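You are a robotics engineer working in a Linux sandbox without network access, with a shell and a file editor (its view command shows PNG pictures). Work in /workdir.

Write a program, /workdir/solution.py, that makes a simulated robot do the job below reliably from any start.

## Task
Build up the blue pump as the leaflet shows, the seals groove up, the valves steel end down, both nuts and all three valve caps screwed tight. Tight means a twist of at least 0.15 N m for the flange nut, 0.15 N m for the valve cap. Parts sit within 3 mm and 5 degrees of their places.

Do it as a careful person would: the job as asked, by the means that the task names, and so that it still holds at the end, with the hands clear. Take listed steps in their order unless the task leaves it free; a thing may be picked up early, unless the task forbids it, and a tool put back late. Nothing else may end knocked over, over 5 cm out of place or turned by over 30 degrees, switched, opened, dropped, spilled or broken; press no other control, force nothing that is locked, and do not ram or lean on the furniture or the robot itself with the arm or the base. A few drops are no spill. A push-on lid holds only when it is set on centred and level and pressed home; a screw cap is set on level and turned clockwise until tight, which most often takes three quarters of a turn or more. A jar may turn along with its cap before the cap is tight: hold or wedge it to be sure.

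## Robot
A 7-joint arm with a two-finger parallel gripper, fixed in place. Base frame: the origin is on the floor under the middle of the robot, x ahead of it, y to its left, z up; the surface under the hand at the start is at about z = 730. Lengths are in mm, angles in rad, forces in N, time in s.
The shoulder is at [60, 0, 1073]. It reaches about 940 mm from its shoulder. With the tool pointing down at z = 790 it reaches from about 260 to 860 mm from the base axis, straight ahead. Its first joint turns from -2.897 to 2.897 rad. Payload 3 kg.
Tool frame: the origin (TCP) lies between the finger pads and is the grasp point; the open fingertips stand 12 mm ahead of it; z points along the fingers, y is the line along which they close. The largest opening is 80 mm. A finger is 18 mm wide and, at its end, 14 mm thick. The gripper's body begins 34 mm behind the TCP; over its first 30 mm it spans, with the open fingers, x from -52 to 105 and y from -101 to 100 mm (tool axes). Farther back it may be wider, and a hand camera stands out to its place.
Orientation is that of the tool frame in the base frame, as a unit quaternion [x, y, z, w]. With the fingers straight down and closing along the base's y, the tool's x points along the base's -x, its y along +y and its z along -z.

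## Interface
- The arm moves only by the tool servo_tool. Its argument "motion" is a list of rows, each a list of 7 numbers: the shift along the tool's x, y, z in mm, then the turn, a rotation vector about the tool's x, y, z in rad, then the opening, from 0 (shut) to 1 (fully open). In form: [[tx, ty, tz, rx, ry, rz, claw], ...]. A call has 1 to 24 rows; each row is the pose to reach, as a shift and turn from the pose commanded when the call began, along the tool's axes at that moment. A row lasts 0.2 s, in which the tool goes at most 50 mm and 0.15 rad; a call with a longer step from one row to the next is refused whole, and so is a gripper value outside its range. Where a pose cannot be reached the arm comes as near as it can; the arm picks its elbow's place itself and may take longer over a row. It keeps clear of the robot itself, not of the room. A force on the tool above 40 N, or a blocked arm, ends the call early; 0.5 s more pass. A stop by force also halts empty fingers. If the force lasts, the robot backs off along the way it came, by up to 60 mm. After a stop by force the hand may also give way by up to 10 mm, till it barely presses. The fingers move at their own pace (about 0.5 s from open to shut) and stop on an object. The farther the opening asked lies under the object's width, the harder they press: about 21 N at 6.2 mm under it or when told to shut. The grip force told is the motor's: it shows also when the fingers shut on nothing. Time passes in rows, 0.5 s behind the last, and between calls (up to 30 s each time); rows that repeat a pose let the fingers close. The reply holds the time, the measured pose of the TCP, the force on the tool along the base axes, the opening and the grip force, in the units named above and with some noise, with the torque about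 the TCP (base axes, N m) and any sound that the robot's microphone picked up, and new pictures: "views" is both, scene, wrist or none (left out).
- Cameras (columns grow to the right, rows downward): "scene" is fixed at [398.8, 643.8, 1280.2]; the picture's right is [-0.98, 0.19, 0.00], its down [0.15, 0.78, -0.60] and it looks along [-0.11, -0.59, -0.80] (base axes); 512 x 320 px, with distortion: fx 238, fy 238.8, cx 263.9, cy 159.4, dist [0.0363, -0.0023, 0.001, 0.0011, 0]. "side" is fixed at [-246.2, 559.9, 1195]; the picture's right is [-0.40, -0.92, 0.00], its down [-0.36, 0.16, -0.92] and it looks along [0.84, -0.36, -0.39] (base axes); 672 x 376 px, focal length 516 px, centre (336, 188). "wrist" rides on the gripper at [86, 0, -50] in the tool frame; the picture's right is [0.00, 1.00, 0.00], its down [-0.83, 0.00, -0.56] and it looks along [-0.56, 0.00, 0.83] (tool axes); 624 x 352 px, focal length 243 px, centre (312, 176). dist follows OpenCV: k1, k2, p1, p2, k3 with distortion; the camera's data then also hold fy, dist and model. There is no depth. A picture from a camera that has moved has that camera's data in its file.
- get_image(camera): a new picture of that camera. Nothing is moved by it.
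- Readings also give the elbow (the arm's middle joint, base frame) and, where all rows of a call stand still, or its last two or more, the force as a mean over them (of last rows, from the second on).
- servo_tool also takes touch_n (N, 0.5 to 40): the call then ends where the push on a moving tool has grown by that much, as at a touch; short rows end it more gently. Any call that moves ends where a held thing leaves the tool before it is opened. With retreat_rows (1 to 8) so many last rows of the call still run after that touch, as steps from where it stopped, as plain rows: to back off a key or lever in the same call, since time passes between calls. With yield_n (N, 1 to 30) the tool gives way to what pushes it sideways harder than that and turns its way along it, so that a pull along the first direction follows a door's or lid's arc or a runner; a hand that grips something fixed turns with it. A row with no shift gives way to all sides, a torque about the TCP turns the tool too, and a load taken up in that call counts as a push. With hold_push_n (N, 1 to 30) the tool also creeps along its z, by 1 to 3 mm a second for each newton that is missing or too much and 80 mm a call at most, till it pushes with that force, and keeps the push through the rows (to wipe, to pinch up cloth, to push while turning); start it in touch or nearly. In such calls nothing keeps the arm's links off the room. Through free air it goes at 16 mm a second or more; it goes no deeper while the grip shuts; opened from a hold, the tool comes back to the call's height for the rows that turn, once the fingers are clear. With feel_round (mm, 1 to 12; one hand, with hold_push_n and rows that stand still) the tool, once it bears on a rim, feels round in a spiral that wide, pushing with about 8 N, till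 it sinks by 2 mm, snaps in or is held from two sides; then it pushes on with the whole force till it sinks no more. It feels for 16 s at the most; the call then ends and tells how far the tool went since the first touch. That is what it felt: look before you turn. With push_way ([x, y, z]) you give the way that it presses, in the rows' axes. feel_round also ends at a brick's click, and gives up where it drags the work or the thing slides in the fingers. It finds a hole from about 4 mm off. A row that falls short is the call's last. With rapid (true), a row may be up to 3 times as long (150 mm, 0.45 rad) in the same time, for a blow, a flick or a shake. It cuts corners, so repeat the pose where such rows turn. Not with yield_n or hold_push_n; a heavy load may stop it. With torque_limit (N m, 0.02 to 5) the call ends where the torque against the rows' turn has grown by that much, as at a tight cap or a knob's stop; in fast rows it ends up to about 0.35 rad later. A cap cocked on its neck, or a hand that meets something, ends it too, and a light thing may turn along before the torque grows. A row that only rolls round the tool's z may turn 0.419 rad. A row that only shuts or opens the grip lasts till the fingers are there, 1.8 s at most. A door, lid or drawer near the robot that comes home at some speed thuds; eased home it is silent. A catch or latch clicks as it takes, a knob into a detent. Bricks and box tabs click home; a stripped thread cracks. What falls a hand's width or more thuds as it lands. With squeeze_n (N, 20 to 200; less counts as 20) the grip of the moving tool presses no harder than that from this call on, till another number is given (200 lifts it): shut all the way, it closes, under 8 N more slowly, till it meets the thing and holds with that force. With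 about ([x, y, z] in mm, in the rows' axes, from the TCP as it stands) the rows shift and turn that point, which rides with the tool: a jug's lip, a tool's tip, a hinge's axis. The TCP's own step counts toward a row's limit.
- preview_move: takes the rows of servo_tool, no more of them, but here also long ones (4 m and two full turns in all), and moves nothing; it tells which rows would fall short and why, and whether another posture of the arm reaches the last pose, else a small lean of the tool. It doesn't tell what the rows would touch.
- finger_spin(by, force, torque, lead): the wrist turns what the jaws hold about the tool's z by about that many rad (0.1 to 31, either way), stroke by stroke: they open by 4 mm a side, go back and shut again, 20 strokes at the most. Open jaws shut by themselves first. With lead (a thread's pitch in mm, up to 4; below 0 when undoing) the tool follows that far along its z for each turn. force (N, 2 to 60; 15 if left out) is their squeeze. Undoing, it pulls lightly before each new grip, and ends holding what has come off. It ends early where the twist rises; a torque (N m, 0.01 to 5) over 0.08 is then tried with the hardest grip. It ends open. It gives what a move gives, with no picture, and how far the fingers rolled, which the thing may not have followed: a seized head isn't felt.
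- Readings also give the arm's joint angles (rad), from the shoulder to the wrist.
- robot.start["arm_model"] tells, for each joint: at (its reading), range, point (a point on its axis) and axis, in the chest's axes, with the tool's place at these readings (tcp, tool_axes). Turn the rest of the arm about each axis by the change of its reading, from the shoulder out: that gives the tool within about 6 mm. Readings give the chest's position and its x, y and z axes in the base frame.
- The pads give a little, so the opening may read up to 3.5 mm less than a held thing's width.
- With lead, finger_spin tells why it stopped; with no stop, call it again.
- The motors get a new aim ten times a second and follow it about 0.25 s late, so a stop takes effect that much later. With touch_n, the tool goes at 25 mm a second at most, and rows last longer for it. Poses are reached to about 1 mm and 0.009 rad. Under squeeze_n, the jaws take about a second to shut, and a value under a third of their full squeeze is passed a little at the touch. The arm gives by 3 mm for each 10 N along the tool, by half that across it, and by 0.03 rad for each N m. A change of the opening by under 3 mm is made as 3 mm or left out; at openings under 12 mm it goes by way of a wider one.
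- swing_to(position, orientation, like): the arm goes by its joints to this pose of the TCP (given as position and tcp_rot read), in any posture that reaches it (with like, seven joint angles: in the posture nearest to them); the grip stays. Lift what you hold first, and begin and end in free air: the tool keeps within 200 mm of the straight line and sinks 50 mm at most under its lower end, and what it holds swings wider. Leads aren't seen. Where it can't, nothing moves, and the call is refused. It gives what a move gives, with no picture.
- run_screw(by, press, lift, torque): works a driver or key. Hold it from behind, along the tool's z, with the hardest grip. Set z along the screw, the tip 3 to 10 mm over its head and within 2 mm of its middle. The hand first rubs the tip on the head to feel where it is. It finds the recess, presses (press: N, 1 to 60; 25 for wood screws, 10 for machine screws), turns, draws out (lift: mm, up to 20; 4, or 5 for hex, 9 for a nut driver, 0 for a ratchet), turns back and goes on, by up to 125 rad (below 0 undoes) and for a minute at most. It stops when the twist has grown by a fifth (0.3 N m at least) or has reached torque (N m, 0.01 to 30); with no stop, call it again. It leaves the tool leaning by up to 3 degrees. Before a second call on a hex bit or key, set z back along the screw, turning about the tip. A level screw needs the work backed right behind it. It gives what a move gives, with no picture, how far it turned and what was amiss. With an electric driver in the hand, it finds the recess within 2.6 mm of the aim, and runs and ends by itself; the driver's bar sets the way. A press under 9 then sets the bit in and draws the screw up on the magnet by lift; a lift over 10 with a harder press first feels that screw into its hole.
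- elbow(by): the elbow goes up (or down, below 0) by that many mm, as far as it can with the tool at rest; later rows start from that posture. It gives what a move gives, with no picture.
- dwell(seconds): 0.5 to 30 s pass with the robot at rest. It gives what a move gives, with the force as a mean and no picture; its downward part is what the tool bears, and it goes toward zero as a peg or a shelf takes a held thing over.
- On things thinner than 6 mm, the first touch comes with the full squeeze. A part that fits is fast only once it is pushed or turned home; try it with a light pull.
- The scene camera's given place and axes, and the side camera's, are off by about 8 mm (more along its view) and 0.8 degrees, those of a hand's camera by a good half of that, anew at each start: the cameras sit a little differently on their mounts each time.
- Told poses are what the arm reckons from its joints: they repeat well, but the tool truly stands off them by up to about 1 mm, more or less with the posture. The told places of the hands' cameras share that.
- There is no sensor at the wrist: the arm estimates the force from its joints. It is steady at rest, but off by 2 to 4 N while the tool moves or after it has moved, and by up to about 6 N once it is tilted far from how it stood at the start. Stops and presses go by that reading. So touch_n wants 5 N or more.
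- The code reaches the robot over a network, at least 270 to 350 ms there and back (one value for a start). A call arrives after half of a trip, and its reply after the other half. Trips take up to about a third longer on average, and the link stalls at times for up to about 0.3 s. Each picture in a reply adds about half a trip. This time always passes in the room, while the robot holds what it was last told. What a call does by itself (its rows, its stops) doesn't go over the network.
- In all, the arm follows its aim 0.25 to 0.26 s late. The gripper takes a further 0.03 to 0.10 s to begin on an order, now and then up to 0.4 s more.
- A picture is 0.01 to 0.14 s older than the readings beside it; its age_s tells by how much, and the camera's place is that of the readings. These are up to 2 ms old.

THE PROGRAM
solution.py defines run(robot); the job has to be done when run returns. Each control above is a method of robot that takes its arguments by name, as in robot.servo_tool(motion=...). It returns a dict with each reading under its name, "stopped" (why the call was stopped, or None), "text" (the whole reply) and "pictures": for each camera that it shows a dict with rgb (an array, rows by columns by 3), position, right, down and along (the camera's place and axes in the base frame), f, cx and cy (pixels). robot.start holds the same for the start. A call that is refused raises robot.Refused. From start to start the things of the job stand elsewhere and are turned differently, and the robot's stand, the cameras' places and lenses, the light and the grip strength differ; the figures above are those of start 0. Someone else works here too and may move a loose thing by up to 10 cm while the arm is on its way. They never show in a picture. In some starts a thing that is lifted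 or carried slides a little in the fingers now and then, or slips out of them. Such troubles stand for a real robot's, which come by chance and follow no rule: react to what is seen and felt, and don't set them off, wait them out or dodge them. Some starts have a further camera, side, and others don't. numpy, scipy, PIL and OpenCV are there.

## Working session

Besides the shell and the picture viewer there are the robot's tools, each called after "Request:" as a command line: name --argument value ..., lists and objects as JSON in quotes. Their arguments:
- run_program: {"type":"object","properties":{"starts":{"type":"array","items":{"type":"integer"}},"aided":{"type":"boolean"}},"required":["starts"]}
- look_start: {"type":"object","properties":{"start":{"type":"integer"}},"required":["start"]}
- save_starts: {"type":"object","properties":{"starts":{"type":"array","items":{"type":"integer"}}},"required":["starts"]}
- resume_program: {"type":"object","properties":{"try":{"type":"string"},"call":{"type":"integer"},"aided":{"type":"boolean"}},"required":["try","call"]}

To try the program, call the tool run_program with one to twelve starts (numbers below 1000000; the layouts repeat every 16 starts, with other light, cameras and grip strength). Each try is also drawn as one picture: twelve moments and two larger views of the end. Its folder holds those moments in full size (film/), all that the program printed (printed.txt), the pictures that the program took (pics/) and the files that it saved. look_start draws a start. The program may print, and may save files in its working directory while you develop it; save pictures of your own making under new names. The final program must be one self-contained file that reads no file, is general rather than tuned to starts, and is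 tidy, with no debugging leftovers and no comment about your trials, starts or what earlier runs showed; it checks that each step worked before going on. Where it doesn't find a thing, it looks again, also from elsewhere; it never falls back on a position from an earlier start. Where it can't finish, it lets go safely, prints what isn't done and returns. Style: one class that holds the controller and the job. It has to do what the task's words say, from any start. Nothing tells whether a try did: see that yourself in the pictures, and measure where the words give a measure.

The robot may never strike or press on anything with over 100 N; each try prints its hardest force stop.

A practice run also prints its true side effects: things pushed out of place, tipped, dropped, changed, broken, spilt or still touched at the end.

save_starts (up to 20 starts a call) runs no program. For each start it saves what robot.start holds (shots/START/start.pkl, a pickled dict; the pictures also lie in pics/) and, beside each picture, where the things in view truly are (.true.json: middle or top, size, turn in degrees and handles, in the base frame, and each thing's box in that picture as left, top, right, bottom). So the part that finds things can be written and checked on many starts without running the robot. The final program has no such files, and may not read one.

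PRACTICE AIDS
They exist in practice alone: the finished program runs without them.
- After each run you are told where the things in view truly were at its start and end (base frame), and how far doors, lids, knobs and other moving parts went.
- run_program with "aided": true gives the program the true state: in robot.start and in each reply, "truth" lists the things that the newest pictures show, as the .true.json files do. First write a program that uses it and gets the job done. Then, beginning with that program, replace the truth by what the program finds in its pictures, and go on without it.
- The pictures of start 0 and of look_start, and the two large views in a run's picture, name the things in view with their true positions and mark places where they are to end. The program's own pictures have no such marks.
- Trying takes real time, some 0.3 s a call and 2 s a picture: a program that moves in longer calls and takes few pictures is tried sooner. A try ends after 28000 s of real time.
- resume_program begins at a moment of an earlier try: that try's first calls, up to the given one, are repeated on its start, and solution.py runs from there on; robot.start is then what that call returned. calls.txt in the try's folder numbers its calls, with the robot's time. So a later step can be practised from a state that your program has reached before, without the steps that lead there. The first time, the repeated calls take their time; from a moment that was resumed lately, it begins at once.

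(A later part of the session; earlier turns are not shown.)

```bash
cd /workdir && cat src/e_plan.py
```

```text
    # ------------------------------------------------------------- planning

    def height_map(self, without=()):
        """How tall everything on the bench is."""
        bodies = [(solid, self.pump, self.back) for solid in self.built_solids()]
        for thing in self.things:
            if not any(thing is other for other in without):
                bodies += [(solid, thing.place, thing.yaw) for solid in solids_of(thing.kind)]
        heights = np.zeros_like(self.fixed)
        for solid, place, yaw in sorted(bodies, key=lambda body: body[0][:, 2].max()):
            cells = np.stack(self.cell_of(self.bench, place + solid @ turn(yaw * UP).T)[::-1], 1)
            cv2.fillConvexPoly(heights, cv2.convexHull(np.int32(np.round(cells))), solid[:, 2].max())
        return np.maximum(heights, self.fixed)

    def grown(self, heights, margin):
        wider = cv2.dilate(heights, disc(margin / self.bench.cell))
        return wider + (wider > 0) * min(0.7 * margin, 6)

    def headroom(self, heights, position, axes, points):
        """How far the hand, given as points, could sink from this pose till it touches something."""
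        points = np.vstack([position + points @ axes.T, wrist_points(position, axes)])
        cells = np.clip(np.round(self.cell_of(self.bench, points)).astype(int).T, 0, np.array(heights.shape) - 1)
        return np.min(points[:, 2] - BENCH - heights[tuple(cells.T)])

    def choose(self, poses, opening, without=()):
        """The best of these poses, each given as position, yaw, lean and cost; its `worth` grows with the room
        round the hand. None if all of them hit something."""
        heights, points = self.height_map(without), hand_points(opening)
        rooms = [(worth, self.grown(heights, margin))
                 for margin, worth in ((2, 0), (4, 6), (6, 8.5), (8, 10), (12, 11.5), (18, 12))]
        best = None
        for position, yaw, lean, cost in sorted(poses, key=lambda pose: pose[3]):
            if best and 12 - cost < best.merit:
                break
            axes, twist = tool_axes(yaw, lean), abs(self.unwrap(yaw, position) - bearing(position) - 0.79)
            reaches = [stretch(at_height(position, z), axes) for z in (position[2], TRAVEL - 20)]
            strain, cramp = max(0, reaches[0] - REACH[1]), max(0, REACH[0] - min(reaches))
            past_straight = wrist_overbend(position, axes)
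            if twist > 2.62 or strain > 10 or past_straight > 0.21:
                continue
            cost += 20 * past_straight
            cost += 8 * sum(math.dist(position, grip.position) < 12 and abs(wrap(yaw - grip.yaw)) < 0.3
                            and math.dist(lean, grip.lean) < 0.15 for grip in self.failed)
            for worth, room in rooms:
                if self.headroom(room, position, axes, points) <= 0:
                    break
                merit = worth - cost - 0.5 * twist - 4 * max(0, twist - 2) - 0.7 * strain - 0.3 * cramp
                if best is None or merit > best.merit:
                    best = SimpleNamespace(position=position, yaw=yaw, lean=lean, opening=opening, merit=merit,
                                           worth=worth)
        return best

    def viewpoint(self, place, way):
        """A pose from which the hand camera sees this place from near by, looking about this way. The hand leans
        away from the robot where that takes it within reach."""
        outward = np.cross(-UP, heading(bearing(place)))
        return self.choose([(place + z * turn(tip * outward) @ UP, way + turned,
                             pitched(pitch) + tip * outward @ turn((way + turned) * UP),
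                             z / 8 + 5 * (abs(turned) + pitch) + 20 * tip)
                            for z in (45, 70, 100, 145) for turned in (0, -0.4, 0.4) for pitch in (0, 0.3)
                            for tip in (0, 0.25, 0.5)], 70)

    def plan_grip(self, thing, without=()):
        """How to take a thing: with the hand upright if there is room and reach for that, else leaning."""
        kind = thing.kind
        opening = kind.grip_width + 13
        if kind.big:
            poses = [(thing.place + (kind.grip_height + higher) * UP, thing.yaw + side, np.array([roll, 0, 0]),
                      0.4 * higher + 25 * abs(roll) + 2 * math.ceil(abs(roll) / 0.2))
                     for side in (-math.pi / 2, math.pi / 2) for higher in ((0, 3, 6) if kind is HEAD else [0])
                     for roll in (0, -0.09, 0.09, -0.17, 0.17, -0.26, 0.26)]
            return self.choose(poses, opening, [thing, *without])
        poses, top = [], kind.height
        if kind.tilt:
            opening += 4
            ways = np.radians(np.arange(0, 360, 15)) if kind.tilt == math.pi else [thing.yaw]
            poses = [(thing.place + kind.grip_height * UP + kind.shift * heading(way), way + math.pi * (pitch < 0),
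                      pitched(pitch), 0) for way in ways for pitch in TURNING]
            yaws = [(way, 9) for way in ways]
            if kind.tilt < math.pi:
                top = kind.middle + 1.5
                yaws = [(thing.yaw + side + skew, 9 + 20 * abs(skew))
                        for side in (0, math.pi) for skew in 0.15 * np.arange(-4, 5)]
        else:
            opening += 3 * bool(kind.flats)
            yaws = [(thing.yaw + turned, 2 * abs(wrap(6 * turned)) * bool(kind.flats))
                    for turned in np.radians(np.arange(0, 360, 5))]
        points = hand_points(opening)
        for roll in 0.08 * np.arange(-3, 4):
            for pitch in 0.1 * np.arange(-4, 8):
                lean = np.array([roll, pitch, 0])
                lowest = max(kind.grip_height, 1.5 - (points @ tool_axes(0, lean)[2]).min())
                for height in (lowest, lowest + 3):
                    overlap = top - height + FINGERTIP * math.cos(pitch) - abs(roll) * kind.grip_width / 2
                    cost = 4 * lean.any() + 6 * abs(pitch) + 25 * abs(roll) + (height - lowest) + max(0, 5 - overlap)
                    if overlap > 2.5:
                        poses += [(thing.place + height * UP, yaw, lean, cost + more) for yaw, more in yaws]
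        return self.choose(poses, opening, [thing, *without])

    @staticmethod
    def serves(grip, kind):
        """Whether this grip does for fitting an upright part, or for turning a fallen one."""
        return grip.lean[1] in TURNING if kind.tilt else not grip.lean.any()

    def hindered(self, thing):
        """How many of the parts that are due before this thing could not be taken with it on the bench."""
        due = [step.kind for step, _ in self.to_do]
        due = due[:next((k for k, kind in enumerate(due) if kind is thing.kind), 0)]
        parts = [part for part in self.things if any(part.kind is kind for kind in due)
                 and math.dist(part.place, thing.place) < thing.kind.radius + (190 if thing.kind.big else 110)]
        self.things.append(thing)
        grips = [(self.plan_grip(part), part.kind is due[0]) for part in parts]
        self.things.pop()
        return sum(1 + 2 * urgent for grip, urgent in grips if not (grip and grip.worth))

    def ways_down(self, held, kind, place):
        """Ways to put the held thing down at this place, each as the count of its flaws, the hand's pose, and the
        thing as it is then. For a thing on its side the yaw decides how it can be taken again."""
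        yaws = (-math.pi / 2, math.pi / 2) if held.kind.big else np.radians(np.arange(0, 360, 10))
        ways = []
        for choice in yaws[::3, None] if 0 < kind.tilt < math.pi else [yaws]:
            pose = self.choose([(place + held.height * UP, self.back + yaw, held.grip.lean, 0) for yaw in choice],
                               held.grip.opening)
            thing = pose and SimpleNamespace(kind=kind, place=place, yaw=pose.yaw + held.turned)
            grip = pose and self.plan_grip(thing)
            if grip:
                flaws = 2 * (not self.serves(grip, kind)) + (min(pose.worth, grip.worth) < 6) + (pose.merit < 0)
                ways.append((flaws, pose, thing))
        return ways

    def free_spot(self, held, kind):
        """Where to stand the held thing so that the upright hand can take it: the hand's pose, and the thing there."""
        free = np.uint8(self.height_map() == 0) & self.bare
        room = np.minimum(cv2.distanceTransform(free, cv2.DIST_L2, 5) * self.bench.cell, 70)
        if held.kind.big:
            room = cv2.erode(room, np.ones((1, round(170 / self.bench.cell))))
        across, along = np.meshgrid(*[(np.arange(size) - size // 2) * self.bench.cell for size in self.bench.shape],
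                                    indexing='ij')
        merit = np.where((abs(across + 60) < 145) & (abs(along) < 230) & (room > held.kind.radius + 4),
                         room + 20 - 0.03 * np.hypot(across + 100, along), 0)
        spots = []
        while merit.max() > 0 and len(spots) < 14 and all(flaws for flaws, _, _ in spots):
            cell = np.unravel_index(merit.argmax(), merit.shape)
            merit[np.hypot(across - across[cell], along - along[cell]) < 30] = 0
            place = at_height(self.place_of(self.bench, *cell), BENCH)
            ways = self.ways_down(held, kind, place) if math.dist(place[:2], SHOULDER[:2]) > 335 else []
            if ways:
                flaws, pose, thing = min(ways, key=lambda way: (way[0], -way[1].merit))
                spots.append((flaws + self.hindered(thing), pose, thing))
        if not spots:
            raise RuntimeError(f'there is no room to put the {held.kind.name} down')
        DBG('spots', [int(s[0]) for s in spots])
        return min(spots, key=lambda spot: spot[0])[1:]

    def plan_draw(self, head, away):
        """The pose from which the hand draws the head this way, and its `stroke`. A lying head gets a fingertip
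        behind its tube in each gap; a standing one, if it cannot be gripped, the shut fingers behind an ear."""
        if head.kind is LYING_HEAD:
            start = at_height(head.place + 15 * heading(head.yaw) - 16.5 * heading(away), BENCH + 51.5)
            pose = self.choose([(start + 8 * heading(away), away + math.pi, pitched(-pitch), 10 * pitch)
                                for pitch in (0, 0.15, 0.3)], 36, [head])
            return pose and SimpleNamespace(**{**vars(pose), 'position': start, 'stroke': 35})
        grip, poses = self.plan_grip(head), []
        for end in (-95, 95) if not (grip and grip.worth) else ():
            for behind in (28, 32):
                start = head.place + end * heading(away + math.pi / 2) - behind * heading(away) + 52 * UP
                poses += [(start, away + turned, pitched(pitch), 10 * abs(pitch) + 3 * abs(math.sin(turned)))
                          for turned in np.radians(np.arange(0, 360, 15)) for pitch in (0, -0.15, 0.15, -0.3, 0.3)]
        pose = self.choose(poses, 0)
        return pose and SimpleNamespace(**vars(pose), stroke=65)

    def tipping_pose(self, held):
        """A pose of the hand, leaning away from the robot or sideways, in which the head that it holds lying stands
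        on the rim of its foot. None if there is no room."""
        free = cv2.erode(np.uint8(self.height_map() == 0) & self.bare, disc(3))
        footprint = np.array([(x, y, 0) for x in range(-45, 46, 10) for y in range(-105, 106, 10)])
        lean = np.array([math.copysign(TIPPING, math.sin(held.turned)), 0, 0])
        from_rim = turn([0, -TIPPING, 0]) @ [HEAD_HEIGHT / 2, 0, held.height - 2]
        poses = []
        for across in range(-200, -40, 8):
            for along in range(-200, 201, 16):
                rim = self.on_bench(across, along, BENCH)
                for top in self.back + np.radians(np.arange(60, 301, 15)):
                    cells = np.round(self.cell_of(self.bench, rim + footprint @ turn(top * UP).T)).astype(int)
                    if math.cos(top - bearing(rim)) < 0.3 and free[tuple(cells)].all():
                        poses.append((rim + turn(top * UP) @ from_rim, top - held.turned, lean,
                                      0.01 * math.hypot(across + 130, along)))
        return self.choose(poses, HEAD_HEIGHT + 3)

    def next_pick(self, kind):
        """The part of this kind that is easiest to take, or a thing that has to make room for one; and its grip."""
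        parts = [thing for thing in self.things if thing.kind.name == kind.name]
        plans = [(grip.merit, part, grip) for part in parts for grip in [self.plan_grip(part)] if grip]
        if not any(grip.worth for _, _, grip in plans):
            for part in parts:
                for other in self.things:
                    if other is not part and other.kind.grip_width and math.dist(other.place, part.place) < 170:
                        after, grip = self.plan_grip(part, [other]), self.plan_grip(other)
                        if after and grip:
                            plans.append((min(after.merit, grip.merit) - 3, other, grip))
        return max(plans, key=lambda plan: plan[0], default=(0, None, None))[1:]
```

```bash
cd /workdir && cat src/f_job.py
```

```text
    # ------------------------------------------------------------- handling

    def outline(self):
        """Points on the hand and on what it holds."""
        points = hand_points(max(self.opening, self.width))
        if not self.held:
            return points
        x, y = (107, 30) if self.held.kind.big else (18, 18)
        return np.vstack([points, sheet((-x, x), (-y, y), (-8, self.held.height), 18)])

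    def stations(self, position, yaw, lean):
        """The way from above the hand to above a pose, at travelling height: straight, or by way of the pump
        where that is tight."""
        z = TRAVEL + 25 * bool(self.held and self.held.kind.big)
        start = at_height(self.position, max(z, self.position[2])), self.yaw, self.lean
        end = at_height(position, max(z, position[2])), self.unwrap(yaw, position), lean
        room, points = self.grown(self.height_map(), 14), self.outline()
        if all(self.headroom(room, *pose, points) > 0 and stretch(*pose) > REACH[0]
               for pose in self.line(start, end, 20)):
            return start, end
        hub = self.on_bench(-50, 0, z + 10)
        turns = [(hub, bearing(hub) + np.clip(way - bearing(hub), -1.8, 3.3), LEVEL) for way in (start[1], end[1])]
        return start, *turns, end

    def rise_to(self, z):
        if self.position[2] < z - 3:
            self.to_height(z, 30)

    def cross(self, position, yaw, lean):
        """Moves to above a pose at travelling height. Tells whether it got there."""
        start, *others = self.stations(position, yaw, lean)
        self.rise_to(start[0][2])
        for station in others:
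            self.go(*station)
        return not self.stopped

    def carry(self, position, yaw, lean):
        """Takes the held thing to above a pose, no higher than it takes to clear what stands on the way, or any
        loose thing that may have been put there. Tells whether it got there."""
        stations, points = self.stations(position, yaw, lean), self.outline()
        poses = [(stations[0][0], self.axes)]
        for start, end in zip(stations, stations[1:]):
            poses += self.line(start, end, 30)
        tallest = max([UNKNOWN.height] + [thing.kind.height for thing in self.things])
        room, needs = np.maximum(self.grown(self.height_map(), 18), tallest), []
        for place, axes in poses:
            low = place - max(0, self.headroom(room, place, axes, points) - 8) * UP
            at_ease = stretch(low, axes) < REACH[1] and not wrist_overbend(low, axes)
            needs.append(low[2] if at_ease else place[2])
        needs[0], needs[-1] = max(needs[0], self.position[2]), max(needs[-1], position[2])
        rows_apart = abs(np.arange(len(poses))[:, None] - np.arange(len(poses)))
        heights = np.max(np.array(needs) - 25 * np.maximum(rows_apart - 1, 0), 1)
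        DBG('   carry', len(_L.calls), len(stations), np.round(heights).astype(int))
        self.rise_to(heights[0])
        return self.follow([(at_height(place, z), axes) for (place, axes), z in zip(poses[1:], heights[1:])])

    def straighten(self):
        """Swings the arm back into its plain posture, high above the bench. The swing begins with the upper arm
        upright, where it moves the hand least. If no swing is allowed, the work goes on in the posture as it is."""
        way = bearing(self.pump)
        orientation = Rotation.from_matrix(tool_axes(way + 0.79)).as_quat().tolist()
        DBG('straighten', len(_L.calls), np.array(self.joints))
        self.cross(at_height(SHOULDER + 515 * heading(way), 1000), way + 0.79, LEVEL)
        for out, z, shoulder in ((515, 950, 0.1), (440, 1000, -0.2), (540, 960, 0.15), (470, 950, -0.1)):
            with contextlib.suppress(self.robot.Refused):
                self.note(self.robot.swing_to(position=at_height(SHOULDER + out * heading(way), z).tolist(),
                                              orientation=orientation, like=[way, shoulder, 0, 2.3, 0, 0.8, -0.79]))
            DBG('   ->', np.array(self.joints), self.position, self.stopped[:60], self.width)
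            if abs(self.joints[2]) < 0.5 and abs(self.joints[4]) < 1:
                return

    def travel(self, position, yaw, lean=LEVEL):
        """Rises, crosses over and comes down to the pose. Tells whether it got there. The arm is straightened on
        the way where its elbow has wandered aside or its wrist has flipped over."""
        if abs(self.joints[2]) > (1.6 if self.held else 0.9) or abs(self.joints[4]) > 2.4:
            self.straighten()
        above = False
        for _ in range(8 if self.held else 0):
            above = self.carry(position, yaw, lean)
            if not ('left the tool' in self.stopped and self.presses_on(self.held.kind)):
                break
        if not (above or self.cross(position, yaw, lean)):
            self.straighten()
            self.cross(position, yaw, lean)
        if self.position[2] > position[2] + 2 and math.dist(self.position[:2], position[:2]) < 20:
            self.go(position, yaw, lean, 25)
        DBG('   travel', self.position - position, self.stopped[:60], np.array(self.joints))
        return math.dist(self.position, position) < 6

    def survey(self, views=()):
        """Looks over the whole bench, from other places each time, and lists what lies on it."""
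        self.travel(self.on_bench(-50, 0, 930), self.back)
        self.opening = 0.0
        views, shift = list(views), (0, 35, -35)[self.surveys % 3]
        self.surveys += 1
        for across, turned, pitch, way in ((-130, 0, 0.3, 1), (-10, 0, 0.3, -1),
                                           (-40, math.pi, 0.3, 1), (80, math.pi, 0.45, -1)):
            if across == -40:
                self.go(self.on_bench(0, -60, 930), self.back + math.pi / 2)
            for along in (-150, 20, 190)[::way]:
                views.append(self.look_from(self.on_bench(across, along + shift, 930), self.back + turned, pitch))
        self.read_bench(views)
        strangers = [thing for thing in self.things if not thing.kind.grip_width]
        strangers.sort(key=lambda thing: sum(math.dist(thing.place, place) < 10 for place in self.passed_over))
        for thing in strangers[:4]:
            if any(self.lacking(kind) > 0 for kind in SMALL):
                self.inspect(thing)

    def inspect(self, thing):
        """Looks at an unknown thing from near by, from four sides, and lists it as a part if it is one that lacks."""
        views = []
        for way in self.back + np.arange(-1, 3) * math.pi / 2:
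            pose = self.viewpoint(thing.place, way)
            if pose:
                self.opening = pose.opening
                self.travel(pose.position, pose.yaw, pose.lean)
                views.append(self.snap())
                self.uncover(views[-1])
        part = views and self.recognise(views, thing.place)
        DBG('inspect', len(_L.calls), thing.place[:2], len(views), part and (part.kind.name, round(part.kind.tilt, 2), part.place[:2], round(part.yaw, 2), round(part.score, 2)), part and TR(part.kind, part.place))
        if part and self.lacking(part.kind.upright) > 0 and not any(
                other.kind.grip_width and math.dist(other.place, part.place) < 10 for other in self.things):
            thing.kind, thing.place, thing.yaw = part.kind, part.place, part.yaw
        else:
            self.passed_over.append(thing.place)

    def refind(self, thing):
        """Takes a close look at a thing and corrects its place. Tells whether it is still there."""
        views = [self.snap()]
        if thing.kind.big:
            edges, least = ((lying_edges, 0.3) if thing.kind is LYING_HEAD else
                            (head_edges if thing.kind is HEAD else flipped_edges, 0.42))
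            pose, share = self.fit(views, edges, [*thing.place, 0, 0, thing.yaw], [4, 4, 0, 0, 0, 0.04],
                                   (9, 6, 4, 3, 2))
            place, yaw, there = pose[:3], pose[5], share > least
            DBG('  refind head', (place - thing.place)[:2], 'str 1 share', share, TR(thing.kind, place), 'est', place[:2])
        else:
            place, yaw, strength, share = self.pin(views, thing.kind, thing.place, 5)
            there = strength > 0.47 and share > 0.3
            DBG('  refind', thing.kind.name, (place - thing.place)[:2], 'str', strength, 'share', share, TR(thing.kind, place), 'est', place[:2])
        if there:
            thing.place, thing.yaw = place, yaw
        return there

    def shut_on(self, kind):
        """Closes the jaws: softly on a seal, which has to stay round, and step by step on the heavy head.
        Tells whether they hold such a part."""
        soft = kind.name == SEAL.name
        gaps = (4, 0, 0) if soft else (6, 2.5, -1, -80) if kind.big else (6, -80)
        for _ in range(3):
            for gap in gaps:
                self.opening = max(0, kind.grip_width + gap)
                self.stay(5 if soft else 2)
            went_wrong = self.width <= kind.grip_width - 0.25 if soft else self.stopped
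            if not went_wrong:
                break
            DBG('  regrip', self.width, self.stopped[:60])
        return self.holds(kind)

    def presses_on(self, kind):
        """Whether the jaws press on something. The soft grip on a seal reads unsteadily, so it is read again."""
        if kind.name != SEAL.name:
            return self.width > 3 and self.squeeze > 10
        for _ in range(5):
            if self.squeeze > 0.35:
                return True
            self.stay(1)
        return False

    def holds(self, kind):
        """Whether the jaws hold such a part the way they should."""
        return self.presses_on(kind) and -2 < self.width - kind.grip_width < 5

    def still_held(self):
        """Whether the part is still in the jaws, even if it has turned in them."""
        if self.held and not self.presses_on(self.held.kind):
            self.held = None
        return bool(self.held)

    def pick(self, thing, grip):
        """Takes a thing off the bench. Tells whether it is in the jaws."""
        kind, rise = thing.kind, grip.position - thing.place
        DBG('pick', len(_L.calls), kind.name, thing.place[:2], 'yaw', grip.yaw, grip.lean, grip.worth)
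        self.opening = grip.opening
        if self.travel(grip.position + 50 * UP, grip.yaw, grip.lean) and (kind.tilt or self.refind(thing)):
            self.settle(thing.place + rise + 50 * UP, grip.yaw, grip.lean)
            self.to_height(BENCH + kind.height + 22, 12, touch_n=10)
            for _ in range(2):
                if self.go(thing.place + rise, grip.yaw, grip.lean, 3, touch_n=8):
                    break
            DBG('  down', self.position - thing.place - rise, self.stopped[:50])
            if self.position[2] < grip.position[2] + 2.5:
                self.settle(thing.place + rise, grip.yaw, grip.lean)
                if self.shut_on(kind):
                    DBG('  shut', self.position - thing.place - rise, self.width, self.squeeze, self.stopped[:50])
                    self.things = [other for other in self.things if other is not thing]
                    turned = thing.yaw - self.yaw
                    if kind.tilt:    # the jaws square a fallen part up
                        turned = math.pi * round(turned / math.pi)
                    self.held = SimpleNamespace(kind=kind, height=self.position[2] - BENCH, grip=grip, turned=turned,
                                                offset=(thing.place - self.position) @ self.axes[:, 0])
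                    DBG(INHAND(self, 'shut'))
                    self.to_height(self.position[2] + 15, 5)
                    return self.still_held()
                DBG('  MISSED', self.width, self.squeeze)
                self.jaws(grip.opening)
        self.failed.append(grip)
        if not kind.big:
            thing.kind = UNKNOWN
        return False

    def let_go(self):
        """Opens the jaws a little and draws them up, clear of the part."""
        self.jaws(self.held.kind.grip_width + 13)
        self.held = None
        self.to_height(self.position[2] + 32, 6)

    def set_aside(self, becomes=None):
        """Stands the held thing on a free spot. Tells whether it stayed in the jaws till there."""
        for _ in range(4):
            pose, thing = self.free_spot(self.held, becomes or self.held.kind)
            DBG('aside', len(_L.calls), thing.place, pose.yaw, pose.worth)
            if self.travel(pose.position + 35 * UP, pose.yaw, pose.lean):
                break
            self.failed.append(pose)
        else:
            raise RuntimeError(f'no spot for the {self.held.kind.name} could be reached')
        self.settle(pose.position + 35 * UP, pose.yaw, pose.lean)
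        DBG(INHAND(self, 'aside'))
        if not self.still_held():
            return False
        self.to_height(pose.position[2] + 8, 7, touch_n=10)
        self.lower(pose.position[2] - (0.5 if thing.kind is SEAL else 1.5))
        thing.place = at_height(self.position, BENCH)
        self.let_go()
        self.things.append(thing)
        return True

    def turn_over(self):
        """Pitches the hand the other way and puts the fallen part down, which settles a quarter turn further."""
        held, angle = self.held, TURNING[0] - TURNING[1]
        kind, pitch = held.kind, sum(TURNING) - held.grip.lean[1]
        touching = (middle_height(kind.upright, kind.tilt - angle) + (held.height - kind.middle) * math.cos(angle)
                    + kind.shift * math.sin(angle))
        held.height, held.turned = max(touching, kind.grip_height) + 1.5, math.pi * (pitch > 0)
        held.grip = SimpleNamespace(**{**vars(held.grip), 'lean': pitched(pitch)})
        if self.set_aside(kind.then):
            self.things[-1].kind = UNKNOWN

    def draw_clear(self, head):
        """Draws the head a little away from the pump. Tells whether there was room for that."""
        away = head.yaw + math.pi * (heading(head.yaw) @ (head.place - self.pump) < 0)
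        pose = self.plan_draw(head, away)
        DBG('draw', head.place, head.yaw, pose)
        if not pose or (self.pump - head.place) @ heading(self.back) > 130:
            return False
        self.opening = pose.opening
        if not self.travel(pose.position + 40 * UP, pose.yaw, pose.lean):
            return False
        self.settle(pose.position + 40 * UP, pose.yaw, pose.lean)
        self.lower(pose.position[2])
        self.go(self.position + pose.stroke * heading(away), pose.yaw, pose.lean, 4, touch_n=20)
        return True

    def stand_up(self):
        """Rolls the head, held lying, onto the rim of its foot and pushes it on till it drops upright.
        Tells whether there was room for that."""
        pose = self.tipping_pose(self.held)
        DBG('tipping', len(_L.calls), pose)
        if not (pose and self.travel(pose.position + 20 * UP, pose.yaw, pose.lean)):
            return False
        self.settle(pose.position + 20 * UP, pose.yaw, pose.lean)
        DBG(INHAND(self, 'tipping'))
        if self.still_held():
            self.lower(pose.position[2] - 3, 6)
            self.jaws(pose.opening)
            self.go(self.position - 38 * heading(pose.yaw + self.held.turned) + 7 * UP, pose.yaw, 0.6 * pose.lean, 2)
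        self.held = None
        return True

    def fetch(self, kind):
        """Gets a part of this kind into the upright hand."""
        looks = 0
        for _ in range(24):
            thing, grip = self.next_pick(kind)
            head = next((other for other in self.things if other.kind.big), None)
            cramped = not (grip and grip.worth) or thing.kind is LYING_HEAD and grip.lean.any() and looks < 3
            if not (head and cramped and self.draw_clear(head)) and thing and self.pick(thing, grip):
                if thing.kind is kind and self.serves(grip, kind):
                    return
                if thing.kind.tilt and self.serves(grip, thing.kind):
                    self.turn_over()
                elif not (thing.kind.big and thing.kind is not HEAD and self.stand_up()) and self.set_aside():
                    continue
            looks += 1
            if looks > 10:
                break
            self.survey()
        raise RuntimeError(f'no {kind.name} could be picked up')

    # ------------------------------------------------------------------ job

    def over(self, along, z):
        """The pose of the hand over a place on the pump."""
        return self.on_bench(0, along, z), self.back + math.pi / 2

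    def aim(self, along, z, shift=(0, 0)):
        """Brings the held part over its place."""
        position, yaw = self.over(along, z)
        self.settle(position + self.axes[:, :2] @ np.subtract(shift, (self.held.offset, 0)), yaw, tolerance=0.3)

    def slip_on(self, step, along):
        """Takes a seal over the rim in one short stroke, since the soft grip cannot feel its way."""
        z = step.rim + self.held.height + 1.2
        self.to_height(z + 1, 5)
        self.aim(along, z)
        self.to_height(self.position[2] - 5, 6)
        self.lower(step.release + self.held.height)

    def feel_in(self, step, along):
        """Lowers the held part into its place, trying a little to the side where it meets the rim.
        Tells whether it went in."""
        rim, release = step.rim + self.held.height, step.release + self.held.height
        self.to_height(rim + 5, 4, touch_n=8)
        for shift in SEARCH:
            self.aim(along, self.position[2], shift)
            self.lower(release)
            if self.position[2] < rim - 3.5:
                break
            DBG('  RIM', shift, self.position[2] - self.held.height)
            self.to_height(self.position[2] + 3.5, 3.5)
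        else:
            return False
        if not step.kind.flats and self.position[2] > release + 4.5:
            self.lower(release, 14)
        return self.position[2] < release + 8 and self.holds(step.kind)

    def spin(self, by, torque):
        """Turns the hexagon between the jaws, following its thread. Tells how far it sank."""
        reply = self.note(self.robot.finger_spin(by=float(by), force=40, torque=float(torque),
                                                 lead=math.copysign(THREAD_PITCH, by)))
        self.opening = self.width
        DBG('   spin', by, torque, self.position, reply.get('fingers rolled'), self.stopped[:70], self.width)
        return reply.get('fingers rolled', 0) * THREAD_PITCH / (2 * math.pi)

    def screw(self, step, along, foot):
        """Turns a nut or cap, whose foot is at this height, in strokes that stay across the pump, where the open
        fingers miss its neighbours. Tells whether it took the twist. Weak jaws slip round at the thread's end,
        so less is asked of them from there on."""
        across = self.over(along, 0)[1]
        DBG('  set', foot)
        for _ in range(36):
            if self.squeeze < 5:
                place = self.on_bench(0, along, max(foot, step.seat) + step.kind.grip_height)
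                yaw = self.yaw + FLAT * math.floor((across - self.yaw) / FLAT + 1.25)
                self.go(place, yaw, step=5)
                self.settle(place, yaw)
            foot -= self.spin(max(FLAT, self.yaw - across + FLAT), np.interp(step.seat - foot, (2, 5), TIGHT))
            if self.stopped:
                break
        tight = 'twist' in self.stopped
        DBG('  screwed', _, foot, tight, self.stopped[:60])
        self.jaws(step.kind.grip_width + 13)
        return tight

    def put_on(self, step, along):
        """Takes the held part to its place and leaves it there, unless it does not go in.
        Tells whether it was screwed tight."""
        held = self.held
        arrived = self.travel(*self.over(along, step.rim + held.height + 25))
        DBG(INHAND(self, 'hover', 1))
        if not (arrived and self.holds(held.kind)):
            return False
        if held.kind is SEAL:
            self.slip_on(step, along)
        elif not self.feel_in(step, along):
            self.to_height(step.rim + held.height + 25, 4)
            return False
        if not held.kind.flats:
            self.let_go()
            return False
        self.held = None
        if math.dist(self.position, self.over(along, self.position[2])[0]) > 1:
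            self.jaws(held.kind.grip_width + 10)
        return self.screw(step, along, self.position[2] - held.height)

    def seen_home(self, step, along):
        self.opening = step.kind.grip_width + 13
        self.go(*self.over(along, max(self.position[2], step.seat + 75)), step=15)
        strength = self.pin([self.snap()], step.kind, self.on_bench(0, along, step.seat), 1)[2]
        DBG('  seen', strength)
        return strength > 0.3

    def press(self, step, along, push):
        """Presses on the part with the fingertips. Tells how far its top stands above where it belongs;
        None if they meet nothing."""
        home = step.seat + step.kind.height + FINGERTIP
        lowest = max(home - 4.5, step.release + step.kind.grip_height - 1)
        self.to_height(max(self.position[2], step.rim + step.kind.height + FINGERTIP + 6), 8)
        self.opening = step.probe
        self.go(*self.over(along, self.position[2]))
        self.stay(2)
        self.settle(*self.over(along, self.position[2]))
        self.lower(lowest + 8, push)
        self.lower(lowest, push, 1)
        proud = self.position[2] - home if self.position[2] > lowest + 1.3 else None
        DBG('  press', proud)
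        self.to_height(self.position[2] + 10, 5)
        return proud

    def take_back(self, step, along, proud):
        """Lifts a part off that stands on its place but is not home."""
        kind = step.kind
        self.jaws(kind.grip_width + 16)
        self.lower(step.seat + proud + kind.grip_height)
        height = self.position[2] - step.seat - proud
        if kind.flats:
            self.spin(-31, 3 * TIGHT[0])
        if self.shut_on(kind):
            self.held = SimpleNamespace(kind=kind, height=height, turned=math.pi / 2,
                                        grip=SimpleNamespace(lean=LEVEL, opening=kind.grip_width + 13))
            for _ in range(2):
                if self.to_height(step.rim + height + 25, 3, touch_n=25):
                    return
        self.held = None
        self.jaws(kind.grip_width + 13)

    def bring_home(self, step, along, tight):
        """Tells whether a part is home on this place. Presses or screws it on where it is not yet, and takes it
        back where that does not help."""
        kind = step.kind
        falls_home = kind is DOWEL or kind is RETAINER
        for attempt in range(3):
            if falls_home and self.seen_home(step, along):
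                return True
            proud = self.press(step, along, step.push + 5 * bool(attempt))
            if proud is None:
                return falls_home and self.seen_home(step, along)
            if proud < SEATED and (tight or not kind.flats):
                return True
            if kind.flats and attempt < 2:
                self.jaws(kind.grip_width + 13)
                tight = self.screw(step, along, step.seat + proud)
        self.take_back(step, along, proud)
        return False

    def install(self, step, along):
        """Fits one part; starts over with it where that goes wrong."""
        for _ in range(6):
            self.fetch(step.kind)
            tight = self.put_on(step, along)
            if not self.still_held() and self.bring_home(step, along, tight):
                return
            DBG('FAILED', step.kind.name, along, len(_L.calls))
            if not (self.held and self.set_aside()):
                self.survey()
        raise RuntimeError(f'a {step.kind.name} could not be fitted')

    def build(self):
        views = self.find_pump()[1:7]
        self.learn_mat(views)
        self.bench = self.grid(self.pump, 350, 440, 2.0)
        self.fixed = np.zeros(self.bench.shape, np.float32)
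        self.survey(views)
        while self.to_do:
            step, along = self.to_do[0]
            self.install(step, along)
            self.head_on |= step.kind is HEAD
            self.to_do.pop(0)
            DBG(FITTED(self, step.kind, along))

    def withdraw(self):
        """Puts down what the jaws still hold and takes the hand clear of the work."""
        if self.still_held():
            try:
                self.set_aside()
            except RuntimeError:
                self.travel(self.held.grip.position + 30 * UP, self.held.grip.yaw, self.held.grip.lean)
                self.lower(BENCH + self.held.height)
                self.let_go()
        self.to_height(max(self.position[2], TRAVEL + 60), 20)

    def run(self):
        try:
            self.build()
        except (RuntimeError, self.robot.Refused) as trouble:
            left = [f'{self.missing(step.kind)} x {step.kind.name}' for step in STEPS if self.missing(step.kind)]
            print(f'Stopped, since {trouble}. Not fitted: {", ".join(left)}.')
        self.withdraw()


def run(robot):
    PumpBuilder(robot).run()
```

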